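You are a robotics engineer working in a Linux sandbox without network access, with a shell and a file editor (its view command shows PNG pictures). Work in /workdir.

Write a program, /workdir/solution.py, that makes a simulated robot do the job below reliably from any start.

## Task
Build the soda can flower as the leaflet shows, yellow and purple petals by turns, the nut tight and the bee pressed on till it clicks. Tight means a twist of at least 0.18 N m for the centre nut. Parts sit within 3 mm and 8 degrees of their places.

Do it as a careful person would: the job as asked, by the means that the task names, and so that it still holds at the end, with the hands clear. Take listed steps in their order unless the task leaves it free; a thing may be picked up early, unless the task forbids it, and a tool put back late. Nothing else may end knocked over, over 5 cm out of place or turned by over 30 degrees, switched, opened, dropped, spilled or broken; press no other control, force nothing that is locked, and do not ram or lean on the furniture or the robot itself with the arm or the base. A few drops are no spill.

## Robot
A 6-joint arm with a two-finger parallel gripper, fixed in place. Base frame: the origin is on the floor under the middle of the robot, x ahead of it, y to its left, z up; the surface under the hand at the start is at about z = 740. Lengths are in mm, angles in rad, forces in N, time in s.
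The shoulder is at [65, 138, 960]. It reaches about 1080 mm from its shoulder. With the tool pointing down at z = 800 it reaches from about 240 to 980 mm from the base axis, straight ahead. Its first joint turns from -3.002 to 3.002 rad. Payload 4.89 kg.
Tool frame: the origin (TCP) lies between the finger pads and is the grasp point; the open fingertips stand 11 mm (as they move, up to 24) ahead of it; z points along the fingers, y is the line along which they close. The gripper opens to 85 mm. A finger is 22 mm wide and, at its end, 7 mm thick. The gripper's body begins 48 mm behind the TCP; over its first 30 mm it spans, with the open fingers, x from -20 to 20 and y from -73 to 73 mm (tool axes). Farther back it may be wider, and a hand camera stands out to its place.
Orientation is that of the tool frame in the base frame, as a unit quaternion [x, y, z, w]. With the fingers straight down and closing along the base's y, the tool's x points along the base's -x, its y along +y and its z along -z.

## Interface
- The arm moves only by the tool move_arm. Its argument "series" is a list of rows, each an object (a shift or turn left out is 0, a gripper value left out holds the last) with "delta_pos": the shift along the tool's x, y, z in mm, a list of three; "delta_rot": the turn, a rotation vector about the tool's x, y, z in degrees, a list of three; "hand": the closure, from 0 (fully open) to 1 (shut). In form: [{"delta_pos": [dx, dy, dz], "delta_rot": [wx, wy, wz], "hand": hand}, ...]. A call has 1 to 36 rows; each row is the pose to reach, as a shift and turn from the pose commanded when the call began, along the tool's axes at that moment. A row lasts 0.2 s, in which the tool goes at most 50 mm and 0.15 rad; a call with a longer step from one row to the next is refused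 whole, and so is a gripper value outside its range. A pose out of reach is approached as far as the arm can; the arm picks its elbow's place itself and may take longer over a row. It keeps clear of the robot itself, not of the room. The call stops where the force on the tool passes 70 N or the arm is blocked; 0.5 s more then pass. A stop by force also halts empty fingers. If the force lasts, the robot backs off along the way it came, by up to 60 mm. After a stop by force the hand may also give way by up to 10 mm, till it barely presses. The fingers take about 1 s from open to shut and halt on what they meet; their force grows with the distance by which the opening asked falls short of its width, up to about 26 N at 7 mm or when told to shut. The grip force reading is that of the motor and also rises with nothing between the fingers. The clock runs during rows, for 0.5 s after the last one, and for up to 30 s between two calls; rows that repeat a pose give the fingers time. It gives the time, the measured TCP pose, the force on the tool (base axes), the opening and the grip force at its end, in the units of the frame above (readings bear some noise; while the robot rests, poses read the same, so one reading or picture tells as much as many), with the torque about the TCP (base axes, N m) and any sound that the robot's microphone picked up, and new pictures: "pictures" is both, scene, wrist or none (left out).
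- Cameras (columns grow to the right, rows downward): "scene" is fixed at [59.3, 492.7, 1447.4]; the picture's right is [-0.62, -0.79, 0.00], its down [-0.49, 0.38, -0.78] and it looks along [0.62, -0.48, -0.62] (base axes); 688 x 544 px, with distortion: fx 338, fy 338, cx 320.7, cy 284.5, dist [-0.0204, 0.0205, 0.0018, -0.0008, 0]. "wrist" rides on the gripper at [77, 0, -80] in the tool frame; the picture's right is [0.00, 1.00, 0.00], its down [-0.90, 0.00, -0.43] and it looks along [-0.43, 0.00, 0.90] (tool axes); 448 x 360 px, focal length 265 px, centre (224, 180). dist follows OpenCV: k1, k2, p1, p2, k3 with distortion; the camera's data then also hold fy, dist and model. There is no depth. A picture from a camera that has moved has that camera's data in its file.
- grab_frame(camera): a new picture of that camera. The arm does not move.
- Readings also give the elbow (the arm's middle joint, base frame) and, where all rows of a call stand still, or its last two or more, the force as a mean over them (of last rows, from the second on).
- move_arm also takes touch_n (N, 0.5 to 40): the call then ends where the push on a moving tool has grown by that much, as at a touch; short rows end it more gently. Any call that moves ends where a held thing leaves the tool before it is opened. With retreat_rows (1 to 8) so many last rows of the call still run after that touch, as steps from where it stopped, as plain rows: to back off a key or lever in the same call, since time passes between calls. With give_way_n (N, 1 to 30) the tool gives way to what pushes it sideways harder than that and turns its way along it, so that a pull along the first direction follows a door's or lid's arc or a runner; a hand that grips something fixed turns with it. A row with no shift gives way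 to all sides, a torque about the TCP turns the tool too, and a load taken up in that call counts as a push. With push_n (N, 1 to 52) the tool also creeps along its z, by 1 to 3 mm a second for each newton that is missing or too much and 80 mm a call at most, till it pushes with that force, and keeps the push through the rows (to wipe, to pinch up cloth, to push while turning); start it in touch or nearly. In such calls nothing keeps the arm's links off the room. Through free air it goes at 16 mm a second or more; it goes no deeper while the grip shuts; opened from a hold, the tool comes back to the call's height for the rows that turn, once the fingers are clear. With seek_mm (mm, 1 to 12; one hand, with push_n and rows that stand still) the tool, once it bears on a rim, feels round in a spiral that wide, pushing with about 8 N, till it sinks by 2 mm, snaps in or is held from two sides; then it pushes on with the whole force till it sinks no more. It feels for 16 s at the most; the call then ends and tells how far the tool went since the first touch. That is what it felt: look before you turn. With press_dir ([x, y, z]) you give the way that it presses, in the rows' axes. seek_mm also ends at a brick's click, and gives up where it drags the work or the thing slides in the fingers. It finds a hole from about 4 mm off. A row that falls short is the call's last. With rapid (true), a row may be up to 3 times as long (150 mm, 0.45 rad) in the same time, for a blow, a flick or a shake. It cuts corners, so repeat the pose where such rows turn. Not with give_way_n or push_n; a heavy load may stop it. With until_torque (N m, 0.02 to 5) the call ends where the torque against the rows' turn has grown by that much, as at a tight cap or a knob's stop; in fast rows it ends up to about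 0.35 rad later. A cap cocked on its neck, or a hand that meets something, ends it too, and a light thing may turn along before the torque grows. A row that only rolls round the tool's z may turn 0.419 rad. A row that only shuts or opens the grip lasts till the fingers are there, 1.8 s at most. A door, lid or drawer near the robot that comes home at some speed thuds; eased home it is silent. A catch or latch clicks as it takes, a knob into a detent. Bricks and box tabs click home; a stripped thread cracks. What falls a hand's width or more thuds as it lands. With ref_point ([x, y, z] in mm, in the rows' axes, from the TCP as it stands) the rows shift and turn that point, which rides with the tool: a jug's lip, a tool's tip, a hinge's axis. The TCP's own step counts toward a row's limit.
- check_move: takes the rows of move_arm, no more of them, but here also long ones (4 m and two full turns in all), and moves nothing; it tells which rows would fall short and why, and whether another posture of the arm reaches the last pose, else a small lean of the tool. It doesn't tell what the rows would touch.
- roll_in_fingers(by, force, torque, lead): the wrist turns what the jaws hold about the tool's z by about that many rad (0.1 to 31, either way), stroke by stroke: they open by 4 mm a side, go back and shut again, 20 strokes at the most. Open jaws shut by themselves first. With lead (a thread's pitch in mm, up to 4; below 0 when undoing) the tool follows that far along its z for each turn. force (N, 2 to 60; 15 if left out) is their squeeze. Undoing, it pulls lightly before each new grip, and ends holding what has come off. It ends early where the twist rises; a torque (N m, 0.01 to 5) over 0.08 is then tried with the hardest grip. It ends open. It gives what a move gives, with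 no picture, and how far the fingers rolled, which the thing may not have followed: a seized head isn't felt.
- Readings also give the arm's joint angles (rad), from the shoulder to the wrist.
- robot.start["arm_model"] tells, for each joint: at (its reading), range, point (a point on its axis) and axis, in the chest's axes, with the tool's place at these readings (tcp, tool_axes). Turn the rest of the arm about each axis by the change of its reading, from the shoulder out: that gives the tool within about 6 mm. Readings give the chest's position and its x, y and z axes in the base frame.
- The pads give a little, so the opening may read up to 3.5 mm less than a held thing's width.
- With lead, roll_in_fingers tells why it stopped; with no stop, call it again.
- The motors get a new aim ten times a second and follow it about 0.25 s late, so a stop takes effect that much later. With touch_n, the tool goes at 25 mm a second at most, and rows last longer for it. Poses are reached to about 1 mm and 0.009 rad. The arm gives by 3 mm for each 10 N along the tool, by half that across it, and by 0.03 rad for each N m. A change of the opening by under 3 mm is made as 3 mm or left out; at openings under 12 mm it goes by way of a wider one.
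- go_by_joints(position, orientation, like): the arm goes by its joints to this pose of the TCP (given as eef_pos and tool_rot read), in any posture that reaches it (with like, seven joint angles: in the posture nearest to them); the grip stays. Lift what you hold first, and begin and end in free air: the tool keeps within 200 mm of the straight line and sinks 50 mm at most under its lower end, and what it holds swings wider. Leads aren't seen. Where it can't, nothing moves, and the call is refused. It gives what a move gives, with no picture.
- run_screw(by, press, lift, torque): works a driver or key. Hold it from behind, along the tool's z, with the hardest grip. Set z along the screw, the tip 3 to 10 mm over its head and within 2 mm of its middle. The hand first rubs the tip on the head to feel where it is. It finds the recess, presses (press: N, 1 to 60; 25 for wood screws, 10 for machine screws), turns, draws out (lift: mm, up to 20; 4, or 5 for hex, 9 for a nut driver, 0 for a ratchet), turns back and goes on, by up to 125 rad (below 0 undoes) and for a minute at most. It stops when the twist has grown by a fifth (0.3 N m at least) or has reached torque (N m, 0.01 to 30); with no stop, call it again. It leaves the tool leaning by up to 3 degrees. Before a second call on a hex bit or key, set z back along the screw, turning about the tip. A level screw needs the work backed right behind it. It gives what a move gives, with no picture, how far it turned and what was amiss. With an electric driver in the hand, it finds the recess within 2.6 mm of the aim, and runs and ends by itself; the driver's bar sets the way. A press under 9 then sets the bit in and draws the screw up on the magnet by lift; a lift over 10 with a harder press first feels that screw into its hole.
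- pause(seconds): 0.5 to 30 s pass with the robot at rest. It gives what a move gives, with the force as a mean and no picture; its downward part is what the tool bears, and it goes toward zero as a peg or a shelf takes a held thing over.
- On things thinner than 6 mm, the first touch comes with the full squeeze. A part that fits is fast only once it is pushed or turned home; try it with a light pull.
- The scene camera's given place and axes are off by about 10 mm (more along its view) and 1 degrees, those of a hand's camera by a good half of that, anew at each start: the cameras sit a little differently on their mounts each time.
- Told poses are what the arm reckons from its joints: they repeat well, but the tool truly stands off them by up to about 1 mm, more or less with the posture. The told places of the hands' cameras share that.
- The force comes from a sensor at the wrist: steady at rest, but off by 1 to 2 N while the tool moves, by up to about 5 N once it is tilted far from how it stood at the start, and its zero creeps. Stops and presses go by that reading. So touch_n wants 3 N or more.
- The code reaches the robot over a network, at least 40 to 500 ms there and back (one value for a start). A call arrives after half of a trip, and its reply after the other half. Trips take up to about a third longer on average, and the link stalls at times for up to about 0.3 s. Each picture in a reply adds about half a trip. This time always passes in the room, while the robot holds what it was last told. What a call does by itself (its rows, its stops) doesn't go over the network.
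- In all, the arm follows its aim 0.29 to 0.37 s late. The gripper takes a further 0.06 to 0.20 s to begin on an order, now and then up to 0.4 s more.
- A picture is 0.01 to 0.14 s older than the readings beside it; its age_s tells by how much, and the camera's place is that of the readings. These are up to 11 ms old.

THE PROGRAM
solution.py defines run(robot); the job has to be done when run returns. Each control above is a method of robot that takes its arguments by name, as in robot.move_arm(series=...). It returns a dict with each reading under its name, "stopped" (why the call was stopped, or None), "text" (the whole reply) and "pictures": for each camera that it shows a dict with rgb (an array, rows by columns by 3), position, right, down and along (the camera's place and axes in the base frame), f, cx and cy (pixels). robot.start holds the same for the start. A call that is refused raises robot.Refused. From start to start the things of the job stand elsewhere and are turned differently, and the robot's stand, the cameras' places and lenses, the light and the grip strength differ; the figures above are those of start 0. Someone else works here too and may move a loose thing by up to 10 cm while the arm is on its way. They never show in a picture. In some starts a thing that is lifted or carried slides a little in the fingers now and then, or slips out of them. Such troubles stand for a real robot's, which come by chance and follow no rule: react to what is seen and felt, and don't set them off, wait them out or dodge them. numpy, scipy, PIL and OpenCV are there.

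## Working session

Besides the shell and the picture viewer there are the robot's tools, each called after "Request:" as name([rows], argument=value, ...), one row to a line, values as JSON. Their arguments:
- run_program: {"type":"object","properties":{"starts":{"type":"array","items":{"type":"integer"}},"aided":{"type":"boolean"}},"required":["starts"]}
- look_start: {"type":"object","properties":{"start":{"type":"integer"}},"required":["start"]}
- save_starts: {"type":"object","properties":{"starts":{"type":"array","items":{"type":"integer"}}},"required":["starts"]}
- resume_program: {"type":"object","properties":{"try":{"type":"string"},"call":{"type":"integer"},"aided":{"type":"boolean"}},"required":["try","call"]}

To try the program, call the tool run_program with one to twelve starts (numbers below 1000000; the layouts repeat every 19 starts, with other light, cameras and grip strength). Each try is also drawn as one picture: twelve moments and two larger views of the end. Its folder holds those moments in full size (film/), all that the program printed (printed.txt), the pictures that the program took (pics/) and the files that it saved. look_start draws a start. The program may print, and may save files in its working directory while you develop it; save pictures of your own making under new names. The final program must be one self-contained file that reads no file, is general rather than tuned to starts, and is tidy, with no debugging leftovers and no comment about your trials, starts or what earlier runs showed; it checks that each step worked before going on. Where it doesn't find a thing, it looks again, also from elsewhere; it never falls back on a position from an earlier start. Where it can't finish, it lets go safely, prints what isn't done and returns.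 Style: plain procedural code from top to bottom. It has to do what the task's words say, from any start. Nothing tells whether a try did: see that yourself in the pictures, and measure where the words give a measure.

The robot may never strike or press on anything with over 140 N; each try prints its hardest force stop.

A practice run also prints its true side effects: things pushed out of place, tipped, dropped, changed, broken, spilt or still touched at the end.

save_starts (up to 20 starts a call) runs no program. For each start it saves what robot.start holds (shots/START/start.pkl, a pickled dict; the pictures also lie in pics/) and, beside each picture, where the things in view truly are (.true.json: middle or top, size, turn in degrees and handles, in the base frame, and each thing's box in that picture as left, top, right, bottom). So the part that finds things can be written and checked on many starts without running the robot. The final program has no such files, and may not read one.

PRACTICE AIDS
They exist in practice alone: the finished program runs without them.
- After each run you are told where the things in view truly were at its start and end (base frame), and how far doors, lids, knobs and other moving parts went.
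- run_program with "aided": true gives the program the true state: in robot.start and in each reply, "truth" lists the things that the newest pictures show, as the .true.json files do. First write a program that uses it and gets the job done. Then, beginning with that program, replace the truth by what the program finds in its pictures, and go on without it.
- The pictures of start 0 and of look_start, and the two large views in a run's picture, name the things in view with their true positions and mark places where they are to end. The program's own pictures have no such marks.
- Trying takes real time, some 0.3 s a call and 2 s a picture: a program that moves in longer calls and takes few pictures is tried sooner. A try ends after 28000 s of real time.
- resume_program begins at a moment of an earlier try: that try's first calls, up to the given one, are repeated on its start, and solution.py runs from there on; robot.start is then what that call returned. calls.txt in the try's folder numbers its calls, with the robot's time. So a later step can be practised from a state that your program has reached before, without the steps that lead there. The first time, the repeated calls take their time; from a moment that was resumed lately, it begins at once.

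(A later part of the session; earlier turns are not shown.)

```bash
cd /workdir && ls && ls runs | tail -15 && wc -l src/*.py
```

```text
build.sh
cal1.py
col.py
data
dev.py
e.py
e1.py
e2.py
e3.py
ed.py
ev.py
found.pkl
lib0.py
mont.py
mos.py
petalfit.py
pics
pol.py
res.sh
runs
s.sh
sb.py
shots
show.py
solution.py
src
src_bak_a
src_bak_b
start0
t1.py
t10.py
t11.py
t12.py
t13.py
t14.py
t15.py
t16.py
t17.py
t18.py
t19.py
t2.py
t20.py
t21.py
t22.py
t23.py
t3.py
t30.py
t31.py
t32.py
t33.py
t34.py
t35.py
t36.py
t37.py
t38.py
t39.py
t4.py
t40.py
t41.py
t42.py
t43.py
t44.py
t5.py
t6.py
t7.py
t8.py
t9.py
tl.py
v
035_start56
036_start0
036_start8
037_start4
037_start8
038_start0
038_start12
038_start13
038_start24
038_start29
038_start31
038_start4
038_start44
038_start53
038_start8
   14 src/10_head.py
  208 src/20_motion.py
  208 src/30_vision.py
  268 src/40_parts.py
  129 src/50_survey.py
  255 src/60_plan.py
  445 src/70_actions.py
   97 src/80_run.py
   22 src/exp_survey.py
   14 src/exp_util.py
   78 src/x_dev.py
   46 src/x_exp1.py
   23 src/x_exp2.py
   26 src/x_exp3.py
   13 src/x_exp4.py
   29 src/x_exp5.py
   14 src/x_exp6.py
   27 src/x_exp7.py
   37 src/x_exp8.py
   26 src/x_res.py
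 1979 total
```

```bash
cd /workdir && cat src/x_exp8.py && cat src/x_exp6.py && cat src/x_dev.py && cat build.sh
```

```text
_set = set_petal
def set_petal(part):
    if part.kind == 'yellow': return _set(part)
    rng = np.random.default_rng(int(_os.getcwd().split('start')[-1])); out = []
    def pic():
        run_poses([state.aim], look=True); _poll('x', state.reply); return _L.n
    loads = []
    for k in range(22):
        try:
            index, seat = best_place(places_for('purple'), 0, lambda i: rng.random())
            if k % 6 == 0:
                for angle in (0, -50, 50):
                    pose = shifted(seat, 55 * spoke(36 * index + angle + heading(hub_pose()[1][:, 0])) + 62 * UP)
                    if place_room(part.kind, holding_at(pose), scenery()) > 5:
                        show_load(pose); loads.append(_L.n)
            ahead = holding_at(seat)[1][:, 0]; ns = []; views = []
            for shift in (40 * UP - 72 * ahead, 30 * UP):
                views = line_up(shifted(slot_pose(index, hub_pose()), shift), views); ns.append(_L.n)
            if np.linalg.norm(part.held[0] - part.gripped[0]) > 1.3: break
            seat = slot_pose(index, hub_pose())
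            dr, dt = [(0, 0), (0, 0), (0, .55), (0, -.55), (0, .9), (0, -.9), (.9, 0), (-.9, 0)][rng.integers(8)]
            mode = rng.integers(2); n0 = _L.n
            height = 13.5 + hover(holding_at(shifted(seat, 13.5 * UP + seat[1] @ [dr, dt, 0])), part.held[0] + part.held[1] @ TAB_END, 0.2)
            A = pic()
            ok = sink(height - 0.9, 2.0) if mode == 0 else run_poses([shifted(state.aim, -s * (height - 0.9) * UP) for s in (.3, .6, .85, 1, 1)])
            B = pic()
            run_poses([shifted(state.aim, s * (height - 0.9) * UP) for s in (.3, .6, .85, 1, 1)])
            C = pic()
            move(shifted(state.aim, 25 * UP))
            out.append(dict(index=index, dr=dr, dt=dt, mode=mode, ns=ns, A=A, B=B, C=C, ok=ok, held=part.held, gripped=part.gripped, hub=hub_pose(), loads=list(loads), hov=A - n0 - 2, built=dict(state.built), stand=state.stand))
            _log('CYCLE', k, index, dr, dt, mode, ok)
            _pk.dump(out, open('cyc.pkl', 'wb'))
        except Setback as e:
            _log('CYCLE fail', e); break
    state.load = None
    raise Stuck('end of experiment')

def _petals(rep):
    return ' '.join('%s%d:%d/%d' % (t['name'][0], t['yaw'], t['centre'][2], t['tilt']) for t in rep.get('truth', []) if 'petal' in t['name'] and t['centre'][2] > 780)
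def _poll(tag, rep):
    _log('   POLL', tag, rep.get('time_s'), _petals(rep), *[l for l in rep['text'].split('\n') if l.startswith('heard')], [(t['centre'], t['yaw'], t['tilt']) for t in rep.get('truth', []) if 'hub' in t['name']])
def _b(gap, clear):
    _L.pet = state.load.kind in PETALS and state.aim[0][2] > 880
    if _L.pet:
        index = list(state.built)[-1]; seat = slot_pose(index, hub_pose())
        rel = compose(inverse(seat), compose(tool_pose(), state.load.held))
        _log('VARIANT', 0, 's%d' % index, _r(rel[0] + rel[1] @ TAB_END, 2), '+' if state.load.held[1][0, 1] > 0 else '-')
        run_poses([state.aim], look=True); _poll('in', state.reply)
_wrap('let_go', _b, lambda out, *a: 'hub' in state.built and _poll('up', state.reply))
_wrap('find_flower', None, lambda out: 'hub' in state.built and _poll('wait', state.reply))


# ---- development wrapper
import pickle as _pk, time as _tm, os as _os, copy as _cp, traceback as _tb
_L = SimpleNamespace(n=0, fit=0, f=None, truth={})
def _log(*a):
    if _L.f is None: _L.f = open('log.txt', 'w')
    print(*a, file=_L.f, flush=True)
def _r(v, d=1): return '(' + ' '.join(('%.' + str(d) + 'f') % x for x in np.ravel(v)) + ')'
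def _ypr(R): return Rotation.from_matrix(R).as_euler('ZYX', degrees=True)
def _ps(pose): return _r(pose[0]) + _r(_ypr(pose[1]))
class _Robot:
    def __init__(s, r): s.r = r; s.start = r.start; s.Refused = r.Refused
    def __getattr__(s, name):
        def call(**k):
            rep = getattr(s.r, name)(**k); _L.n += 1
            heard = [l for l in rep['text'].split('\n') if l.startswith('heard')]
            st = (rep['stopped'] or '')[:110]
            if st.startswith('the force on the tool changed'): st = 'TOUCH'
            R = Rotation.from_quat(rep['tool_rot']).as_matrix() @ TOOL_DOWN
            _log('    #%d %.0fs' % (_L.n, rep['time_s']), name[:4], 'T' if 'touch_n' in k else '', _r(rep['eef_pos']), _r(_ypr(R), 0), 'F', _r(rep['wrist_force']), 'g', rep['finger_gap'], 'PIC' if rep.get('pictures') else '', st, *heard)
            if rep.get('pictures'):
                q = dict(rep); q['pictures'] = {'wrist': dict(rep['pictures']['wrist'])}
                q['pictures']['wrist']['rgb'] = cv2.imencode('.png', q['pictures']['wrist']['rgb'])[1]
                q['mount'], q['tint'] = state.mount, state.tint
                _pk.dump(q, open('r%03d.pkl' % _L.n, 'wb'))
            _L.last = rep
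            return rep
        return call
def _wrap(name, before=None, after=None):
    f = globals()[name]
    def g(*a, **k):
        if before: before(*a, **k)
        out = f(*a, **k)
        if after: after(out, *a, **k)
        return out
    globals()[name] = g
def _tv(out, reply): out.n = _L.n if reply is _L.last else -1; out.truth = reply.get('truth', [])
_wrap('take_view', after=_tv)
def _near(views, p):
    T = [t for v in views for t in getattr(v, 'truth', [])]
    if not T: return ''
    t = min(T, key=lambda t: np.linalg.norm(np.array(t['centre']) - p))
    return 'truth %s %s yaw %s tilt %s' % (t['name'][:8], _r(t['centre']), t.get('yaw'), t.get('tilt')) if np.linalg.norm(np.array(t['centre']) - p) < 60 else ''
def _fp(out, outline, guess, views, *a, **k):
    _L.last_fit = out; _L.best = max(getattr(_L, 'best', 0), out[0])
    if getattr(_L, 'quiet', 0): return
    _pk.dump([(v.n, project(v, visible_outline(outline, out[1], v)[0])) for v in views], open('f%03d_%d.pkl' % (_L.n, _L.fit), 'wb')); _L.fit += 1
    _log('   fit%d' % (_L.fit - 1), 'share %.2f' % out[0], _ps(out[1]), 'moved', _r(out[1][0] - guess[0]), _r(Rotation.from_matrix(out[1][1] @ guess[1].T).as_rotvec(degrees=True)))
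_wrap('fit_pose', after=_fp)
def _q(d):
    def f(*a, **k): _L.quiet = getattr(_L, 'quiet', 0) + d
    return f
for _n in ('find_parts', 'calibrate', 'track_hub', 'check_hold'): _wrap(_n, _q(1), _q(-1))
_wrap('calibrate', after=lambda out, *a: _log('  calib', len(out[0]), round(out[1], 2), _r(state.mount, 2)))
_wrap('take_stock', after=lambda out, *a: _log('  stock', *['%s%s%.2f' % (p.kind[:3], _r(p.pose[0], 0), p.score) for p in state.loose]))
_wrap('recheck', after=lambda out, part, views: _log('  recheck %.2f' % part.score, _near(views, middle_of(part.kind, part.pose))))
_wrap('check_hold', lambda part, v: setattr(_L, 'best', 0) or part.clearness == 0.3 and _log('  held before', _ps((part.gripped[0], TOOL_DOWN @ part.gripped[1]))), lambda out, part, v: _log('  held after ', _ps((part.held[0], TOOL_DOWN @ part.held[1])), '%.2f %.2f' % (_L.best, part.clearness)))
_wrap('measure_part', after=lambda out, kind, pose, views: kind in TUMBLED and not getattr(_L, 'quiet', 0) and _log('  measure', kind, '%.2f' % out[0], _ps(out[1])))
_wrap('look_closer', after=lambda out, v: _log('  closer', *['%s%s%.2f' % (p.kind, _ps(p.pose), p.score) for p in state.loose if p.kind in TUMBLED], 'missing', list(filter(is_missing, SHAPES))))
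_wrap('resting_place', after=lambda out, part: _log('  resting', out and _ps(out)))
_wrap('count_petals', after=lambda out, v: _log('  slots', ''.join(state.built[i][0][0] if i in state.built else '.' for i in range(10))))
_wrap('stem_top', after=lambda out, v: _log('  stem', _r(out - state.stand)))
_wrap('track_flower', after=lambda out, views: _log('  track', out, _ps(hub_pose()) if 'hub' in state.built else _r(state.stand), _near(views, level(state.stand, 890 if 'hub' in state.built else 837))))
def _ck():
    _pk.dump({k: v for k, v in vars(state).items() if k not in ('robot', 'reply')}, open('ck%03d.pkl' % _L.n, 'wb'))
_wrap('do_step', lambda name, kind: (_log('STEP', name, kind, '#%d' % _L.n), _ck()))
_wrap('pick_up', lambda part, *a: _log(' pick', part.kind, _ps(part.pose)))
for _n in ('look_closer', 'put_down', 'recover', 'find_flower', 'thread', 'set_petal', 'let_go'): _wrap(_n, lambda *a, _n=_n: _log(' ' + _n))
_print = print
def print(*a, **k):
    _print(*a, **k)
    if 'file' not in k: _log('PRINT', *a)
_run = run
def run(robot):
    try: _run(_Robot(robot))
    except Exception: _log(_tb.format_exc()); _print(_tb.format_exc()[-600:])
    _print('calls', _L.n, 'time', _L.last['time_s'])
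#!/bin/bash
cd /workdir; cat src/[0-9]*.py > solution.py; [ "$1" = dev ] && cat src/x_dev.py >> solution.py; python3 -c "import ast;ast.parse(open('solution.py').read())"; wc -l solution.py
```

```bash
cd /workdir && cat src/10_head.py src/20_motion.py src/30_vision.py
```

```text
"""Builds the soda can flower with one arm and its wrist camera.

Lengths are in mm, angles in degrees unless a name says otherwise. A pose is a
pair (position, rotation matrix) in the base frame.
"""
from types import SimpleNamespace

import cv2
import numpy as np
from scipy.optimize import least_squares
from scipy.spatial import cKDTree
from scipy.spatial.distance import cdist
from scipy.spatial.transform import Rotation

# ---------------------------------------------------------------- geometry

UP = np.array([0.0, 0.0, 1.0])
TOOL_DOWN = np.diag([-1.0, 1.0, -1.0])
CAMERA_AT = np.array([77.0, 0.0, -80.0])
CAMERA_AXES = np.array([[0.0, 1.0, 0.0], [-0.9028, 0.0, -0.43], [-0.43, 0.0, 0.9028]]).T

state = SimpleNamespace()


class Stuck(Exception):
    """The job cannot go on."""


class Setback(Exception):
    """A step did not work, or a thing is not where it was; a new look round may help."""


def unit(v):
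    return v / (np.linalg.norm(v, axis=-1, keepdims=True) + 1e-12)


def wrap(angle, period=360.0):
    return (angle + period / 2) % period - period / 2


def turn(vector):
    """Rotation matrix of a rotation vector in degrees."""
    return Rotation.from_rotvec(np.radians(vector)).as_matrix()


def heading(v):
    return np.degrees(np.arctan2(v[1], v[0]))


def spoke(angle):
    """Level unit vectors at these headings."""
    a = np.radians(angle)
    return np.stack([np.cos(a), np.sin(a), 0.0 * a], -1)


def angle_between(a, b):
    return np.degrees(np.arccos(np.clip(unit(a) @ unit(b), -1, 1)))


def level(point, z):
    return np.array([point[0], point[1], z], float)


def apart(a, b):
    return np.hypot(a[0] - b[0], a[1] - b[1])


def attitude(yaw, pitch=0.0, roll=0.0):
    return turn([0, 0, yaw]) @ turn([0, pitch, 0]) @ turn([roll, 0, 0])


def compose(outer, inner):
    return outer[0] + outer[1] @ inner[0], outer[1] @ inner[1]


def inverse(pose):
    return -pose[1].T @ pose[0], pose[1].T


def shifted(pose, shift):
    return pose[0] + shift, pose[1]


def backed(pose, distance):
    """The tool pose drawn back along its fingers."""
    return shifted(pose, -distance * pose[1][:, 2])


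def swing(a, b):
    """The angle between two orientations."""
    return np.degrees(np.arccos(np.clip((np.trace(a.T @ b) - 1) / 2, -1, 1)))


def downward(yaw=0.0, pitch=0.0):
    """Tool pointing down; its camera looks along the heading yaw, raised by pitch."""
    return attitude(yaw, -pitch) @ TOOL_DOWN


def fingertip(gap):
    """How far the fingertips stand ahead of the TCP at this opening."""
    return np.interp(gap, [0, 14, 26, 43, 60, 85], [24.0, 24.1, 23.7, 22.2, 19.0, 11.0])


# ---------------------------------------------------------------- arm

def arm_posture(p, R):
    """First and last joint angle, spare reach (none if the arm would meet itself), and points along the wrist and forearm."""
    centre = p - 242 * R[:, 2]
    out = centre - state.shoulder
    first = heading(out) - np.degrees(np.arcsin(min(1.0, 133.5 / np.hypot(out[0], out[1]))))
    side = spoke(first + 90)
    inward = unit(np.cross(side, R[:, 2]))
    last = np.degrees(np.arctan2(np.cross(inward, R[:, 0]) @ R[:, 2], inward @ R[:, 0]))
    knuckle = centre + 100 * inward
    forearm_end = knuckle - 133.5 * side
    span = np.linalg.norm(forearm_end - state.shoulder)
    links = np.array([centre, knuckle, knuckle - 70 * side, forearm_end])
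    folded = min(span, np.hypot(out[0], out[1])) < 190 or abs(R[:, 2] @ side) > 0.87
    return first, last, -np.inf if folded else 812 - span, links


def lean_and_yaw(p, R):
    """Splits an orientation into a lean from the vertical and a yaw that the last joint can follow."""
    axis = np.cross(-UP, R[:, 2])
    lean = unit(axis) * angle_between(-UP, R[:, 2])
    yaw = heading((turn(-lean) @ R @ TOOL_DOWN)[:, 0])
    first, last, _, _ = arm_posture(p, R)
    return lean, first - last + wrap(yaw - first + last)


def poses_between(start, end, step=45.0):
    (p0, R0), (p1, R1) = start, end
    lean0, yaw0 = lean_and_yaw(p0, R0)
    lean1, yaw1 = lean_and_yaw(p1, R1)
    sweep = np.linalg.norm(lean1 - lean0) + abs(yaw1 - yaw0)
    count = int(max(1, np.ceil(np.linalg.norm(p1 - p0) / step), np.ceil(sweep / 7.8)))
    return [(p0 + s * (p1 - p0), turn(lean0 + s * (lean1 - lean0)) @ downward(yaw0 + s * (yaw1 - yaw0)))
            for s in np.arange(1, count + 1) / count]


def tool_pose():
    return np.array(state.reply["eef_pos"], float), Rotation.from_quat(state.reply["tool_rot"]).as_matrix()


def finger_gap():
    return state.reply["finger_gap"]


def take_reply(reply, aim=None):
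    """Keeps the reply and follows the commanded pose, which the rows are counted from."""
    state.reply = reply
    p, R = tool_pose()
    if aim is None or reply["stopped"] or np.linalg.norm(p - aim[0]) > 2.5:
        state.aim = (p, R)
    else:
        drift = Rotation.from_matrix(R @ aim[1].T).as_rotvec(degrees=True)
        state.aim = (aim[0] + 0.3 * (p - aim[0]), turn(0.3 * drift) @ aim[1])
    return reply


def run_poses(poses, gap=None, look=False, **options):
    """Drives through the poses; tells whether the arm got to the end."""
    for begin in range(0, len(poses), 36):
        p0, R0 = state.aim
        part = poses[begin:begin + 36]
        rows = [{"delta_pos": (R0.T @ (p - p0)).tolist(),
                 "delta_rot": Rotation.from_matrix(R0.T @ R).as_rotvec(degrees=True).tolist()} for p, R in part]
        if gap is not None:
            for row in rows:
                row["hand"] = float(np.clip(1 - gap / 85, 0, 1))
        pictures = "wrist" if look and begin + 36 >= len(poses) else "none"
        reply = take_reply(state.robot.move_arm(series=rows, pictures=pictures, **options), part[-1])
        if state.load and "left the tool" in (reply["stopped"] or ""):
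            raise Setback("the " + state.load.kind + " slipped out of the fingers")
        if reply["stopped"] or np.linalg.norm(tool_pose()[0] - part[-1][0]) > 8:
            return False
    return True


def move(pose, step=45.0, **options):
    """Straight move of the TCP."""
    poses = poses_between(state.aim, pose, step)
    return run_poses(poses + poses[-1:], **options)


def feel(pose, step=4.5, force=4):
    """Slow straight move that ends at a touch; tells whether it met nothing."""
    return run_poses(poses_between(state.aim, pose, step), touch_n=force)


def hover(pose, point, slack=0.15):
    """Brings a point that rides with the tool exactly over its place at this tool pose; gives how high over it it ends.

    The joints stick, so the tool comes down the same way again and again until it stands true.
    """
    side, goal = spoke(heading(pose[0]) + 45), pose[0] + pose[1] @ point
    move(shifted(pose, 6 * UP), step=12)
    correction = -6 * UP
    for attempt in range(16):
        run_poses([shifted(state.aim, correction + shift) for shift in (6 * UP + 4.5 * side, 6 * UP, 3 * UP, 0, 0)])
        error = compose(tool_pose(), (point, np.eye(3)))[0] - goal
        if np.hypot(error[0], error[1]) < slack * (1 + attempt / 12):
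            break
        correction = -0.65 * error
    return error[2]


def sink(depth, force):
    """Goes straight down in short steps; tells whether it got that deep with less than this force."""
    rest, count = np.array(state.reply["wrist_force"]), int(np.ceil(depth / 2.2))
    for _ in range(count):
        run_poses([shifted(state.aim, -depth / count * UP)] * 2)
        if np.linalg.norm(state.reply["wrist_force"] - rest) > force:
            return False
    return True


def set_gap(gap, look=False):
    run_poses([state.aim], gap=gap, look=look)
    return finger_gap()


# ---------------------------------------------------------------- pictures

# Colours as (log red/green, log blue/green, log green), each relative to the table top.
PALETTE = {
    "table": [(0.0, 0.0, 0.1), (0.0, -0.01, -0.35), (0.01, -0.01, -0.8)],
    "white": [(0.11, 0.11, 0.3)],
    "grey": [(0.125, 0.08, -0.15), (0.12, 0.08, -0.5)],
    "wood": [(0.25, -0.17, 0.15), (0.17, -0.06, 0.25), (0.31, -0.33, -0.3), (0.2, -0.42, -0.45)],
    "yellow": [(0.2, -1.2, -0.1), (0.13, -0.62, 0.25)],
    "green": [(-0.62, -0.46, -0.2), (-0.4, -0.25, -0.9), (-0.3, -0.27, 0.0)],
    "purple": [(0.45, 0.65, -0.85), (0.3, 0.42, 0.0)],
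    "brown": [(0.35, 0.0, -0.85), (0.25, 0.05, -0.7), (0.26, -0.05, -1.2)],
    "clay": [(0.62, -0.3, -0.2)],
    "black": [(0.12, 0.08, -1.55)],
}
FLAGS = {name: 1 << index for index, name in enumerate([*PALETTE, "dark", "hidden"])}
HIDDEN = FLAGS["hidden"]


def log_colours(rgb):
    red, green, blue = cv2.split(np.log(rgb.astype(np.float32) + 12))
    return cv2.merge([red - green, blue - green, green])


def table_tint(pictures):
    """The commonest greenish tint in the pictures."""
    tints = np.concatenate([log_colours(rgb[:220:4, ::4]).reshape(-1, 3)[:, :2] for rgb in pictures])
    tint = np.median(tints[(tints[:, 0] < 0) & (tints[:, 1] < 0.05)], 0)
    return np.median(tints[np.linalg.norm(tints - tint, axis=1) < 0.06], 0)


def colour_labels(rgb):
    """Flags each pixel with its nearest colour, and as dark where it is darker than all round it."""
    colours = log_colours(cv2.GaussianBlur(rgb, (0, 0), 0.6))
    colours[..., :2] -= state.tint
    table = np.hypot(colours[..., 0], colours[..., 1]) < 0.06
    colours[..., 2] -= np.percentile(colours[table, 2], 60) if table.sum() > 500 else np.log(170)
    scale = np.float32([1.0, 0.6, 0.25])
    samples = np.float32([sample for name in PALETTE for sample in PALETTE[name]]) * scale
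    owner = np.uint16([FLAGS[name] for name in PALETTE for _ in PALETTE[name]])
    nearness = (colours * scale).reshape(-1, 3) @ samples.T - (samples ** 2).sum(1) / 2
    light = cv2.GaussianBlur(rgb.max(2), (0, 0), 0.6)
    dark = light < 0.68 * cv2.morphologyEx(light, cv2.MORPH_CLOSE, disc(13))
    return owner[nearness.argmax(1)].reshape(rgb.shape[:2]) | np.uint16(FLAGS["dark"]) * dark


def take_view(reply):
    """The wrist picture of a reply, with its colour labels and the pose of tool and camera."""
    picture = reply["pictures"]["wrist"]
    told = np.column_stack([picture["right"], picture["down"], picture["along"]])
    view = SimpleNamespace(p=np.array(reply["eef_pos"], float), R=Rotation.from_matrix(told @ CAMERA_AXES.T).as_matrix(),
                           gap=reply["finger_gap"], f=picture["f"], middle=np.array([picture["cx"], picture["cy"]]),
                           smooth=cv2.GaussianBlur(picture["rgb"].astype(np.float32), (0, 0), 0.7),
                           labels=colour_labels(picture["rgb"]))
    place_camera(view, state.mount)
    half, tip = view.gap / 2, fingertip(view.gap)
    for side in (-1, 1):
        corners = [(x, side * y, z) for x in (-12, 12) for y, z in
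                   [(half - 0.7, tip + 1), (half + 8.5, tip + 1), (half + 20, tip - 50), (half - 0.7, tip - 50)]]
        pixels = np.round(project(view, view.p + np.array(corners) @ view.R.T)).astype(np.int32)
        cv2.fillConvexPoly(view.labels, cv2.convexHull(pixels), HIDDEN)
    view.labels[[0, -1]] = view.labels[:, [0, -1]] = HIDDEN
    return view


def place_camera(view, mount):
    """Sets the view's camera by the mount's error: a shift and a turn in the camera's own axes."""
    axes = view.R @ CAMERA_AXES
    view.eye = view.p + view.R @ CAMERA_AT + axes @ mount[:3]
    view.axes = axes @ turn(mount[3:])


def in_hand(view):
    """The view in the tool's frame, for measuring what the fingers hold."""
    return SimpleNamespace(**{**vars(view), "eye": (view.eye - view.p) @ view.R, "axes": view.R.T @ view.axes})


def without_wood(view):
    """The view with the colour of wood taken out, so that light and shade on wood make no edges."""
    wooden = among(view.labels, "wood")
    wood = unit(np.median(view.smooth[wooden], 0)) if wooden.any() else np.zeros(3)
    return SimpleNamespace(**{**vars(view), "smooth": np.float32(view.smooth - (view.smooth @ wood)[..., None] * wood)})


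def project(view, points):
    local = (points - view.eye) @ view.axes
    return view.middle + view.f * local[..., :2] / np.maximum(local[..., 2:], 1.0)


def on_level(view, pixels, z):
    """Where the lines of sight through these pixels meet the height z."""
    rays = np.insert((pixels - view.middle) / view.f, 2, 1.0, axis=-1) @ view.axes.T
    return view.eye + rays * (z - view.eye[2]) / np.minimum(rays[..., 2:], -0.05)


def labels_at(view, points):
    pixels = (project(view, points) + 0.5).astype(np.int32)
    rows, columns = view.labels.shape
    return view.labels[pixels[..., 1].clip(0, rows - 1), pixels[..., 0].clip(0, columns - 1)]


def among(labels, names):
    return labels & sum(FLAGS[name] for name in names.split()) > 0


def disc(radius):
    return cv2.getStructuringElement(cv2.MORPH_ELLIPSE, (2 * radius + 1, 2 * radius + 1))


def blobs(view, names, z, least, most):
    """Middles of the patches of these colours that cover so many square mm at the height z."""
    mask = cv2.morphologyEx(among(view.labels, names).astype(np.uint8), cv2.MORPH_OPEN, np.ones((2, 2), np.uint8))
    found = []
    for contour in cv2.findContours(mask, cv2.RETR_LIST, cv2.CHAIN_APPROX_SIMPLE)[0]:
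        if len(contour) > 2 and cv2.contourArea(contour, oriented=True) < 0:
            rim = on_level(view, cv2.convexHull(contour)[:, 0].astype(float), z)
            moments = cv2.moments(rim[:, :2].astype(np.float32))
            if least < moments["m00"] < most:
                found.append([moments["m10"] / moments["m00"], moments["m01"] / moments["m00"], z])
    return found


# ---------------------------------------------------------------- fitting shapes to pictures

def colour_match(marks, positions, rotations, views):
    """For each pose, how well every group of marked points shows its colours: 0 to 1."""
    score = np.ones(len(positions))
    for points, names in marks:
        world = points @ rotations.transpose(0, 2, 1) + positions[:, None]
        labels = np.concatenate([labels_at(view, world) for view in views], 1)
        seen = np.maximum((labels != HIDDEN).sum(1), 0.5 * len(points))
        score *= 0.03 + 0.97 * among(labels, names).sum(1) / seen
    return score ** (1 / len(marks))


def pose_match(marks, pose, views):
    return colour_match(marks, pose[0][None], pose[1][None], views)[0]


def search_pose(marks, guesses, views, spread, frame=np.eye(3), tries=160):
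    """Random search round the best guess; spread holds three shifts and three turns in the frame's axes."""
    positions, rotations = np.array([g[0] for g in guesses]), np.array([g[1] for g in guesses])
    best = colour_match(marks, positions, rotations, views).argmax()
    p, R = positions[best], rotations[best]
    random = np.random.default_rng(0)
    for share in (1.0, 0.7, 0.45, 0.3, 0.18):
        steps = random.normal(size=(tries, 6)) * spread * share
        steps[0] = 0
        steps = (steps.reshape(-1, 3) @ frame.T).reshape(-1, 6)
        scores = colour_match(marks, p + steps[:, :3], turn(steps[:, 3:]) @ R, views)
        step = steps[scores >= max(np.sort(scores)[-8], scores.max() - 0.04)].mean(0)
        p, R = p + step[:3], turn(step[3:]) @ R
    return pose_match(marks, (p, R), views), (p, R)


def edges_near(view, points, tangents, reach):
    """The strongest edge within reach pixels across each point: its pixel, normal and weight."""
    pixels = project(view, points)
    normals = unit(project(view, points + 0.1 * tangents) - pixels)[:, ::-1] * [-1, 1]
    steps = np.arange(-reach - 1, reach + 1.01, 0.25)
    grid = (pixels[:, None] + normals[:, None] * steps[:, None]).astype(np.float32)
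    profile = cv2.remap(view.smooth, grid[..., 0], grid[..., 1], cv2.INTER_CUBIC)
    slope, steps = np.linalg.norm(profile[:, 8:] - profile[:, :-8], axis=2), steps[4:-4]
    peak = (slope * np.exp(-(steps / reach) ** 2 / 2)).argmax(1)
    strength = slope[np.arange(len(peak)), peak]
    crest = (abs(steps - steps[peak][:, None]) <= 1) * np.maximum(slope - 0.6 * strength[:, None], 0) + 1e-9
    offset = (crest * steps).sum(1) / crest.sum(1)
    weight = np.clip((strength - 8) / 35, 0, 1) * (abs(steps[peak]) < reach)
    return pixels + normals * offset[:, None], normals, weight


def visible_outline(outline, pose, view):
    """Points and tangents of the outline, in the base frame, that the fingers leave in view."""
    p, R = pose
    points, tangents = outline(R.T @ (view.eye - p))
    points, tangents = points @ R.T + p, tangents @ R.T
    seen = labels_at(view, points) != HIDDEN
    return points[seen], tangents[seen]


def fit_pose(outline, guess, views, spread, frame=np.eye(3), reaches=(4, 3, 2, 1.5)):
    """Fits the outline to the edges in the views; gives the share of it that lies on an edge, and the pose."""
    prior = np.kron(np.eye(2), frame) * spread
    x, pose, share = np.zeros(6), guess, 0.0
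    for reach in reaches:
        rows, errors, weights = [], [], []
        for view in views:
            points, tangents = visible_outline(outline, pose, view)
            if len(points):
                pixels, normals, weight = edges_near(view, points, tangents, reach)
                here = project(view, points)
                pull = np.stack([((project(view, points + 0.01 * e) - here) * normals).sum(1) * 100 for e in np.eye(3)], 1)
                rows.append(np.hstack([pull, np.radians(np.cross(points - pose[0], pull))]) @ prior)
                errors.append(((pixels - here) * normals).sum(1))
                weights.append(weight)
        if sum(map(len, rows)) < 12:
            return 0.0, guess
        rows, weights = np.vstack(rows), np.concatenate(weights)
        targets = np.concatenate(errors) + rows @ x
        for scale in (reach / 2, reach / 3, reach / 4, reach / 4):
            trust = weights / (1 + ((targets - rows @ x) / scale) ** 2)
            x = np.linalg.solve(rows.T * trust @ rows + np.eye(6), rows.T @ (trust * targets))
        step = prior @ x
        pose = guess[0] + step[:3], turn(step[3:]) @ guess[1]
        share = np.mean((abs(targets - rows @ x) < 0.9) & (weights > 0.15))
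    return share, pose
```

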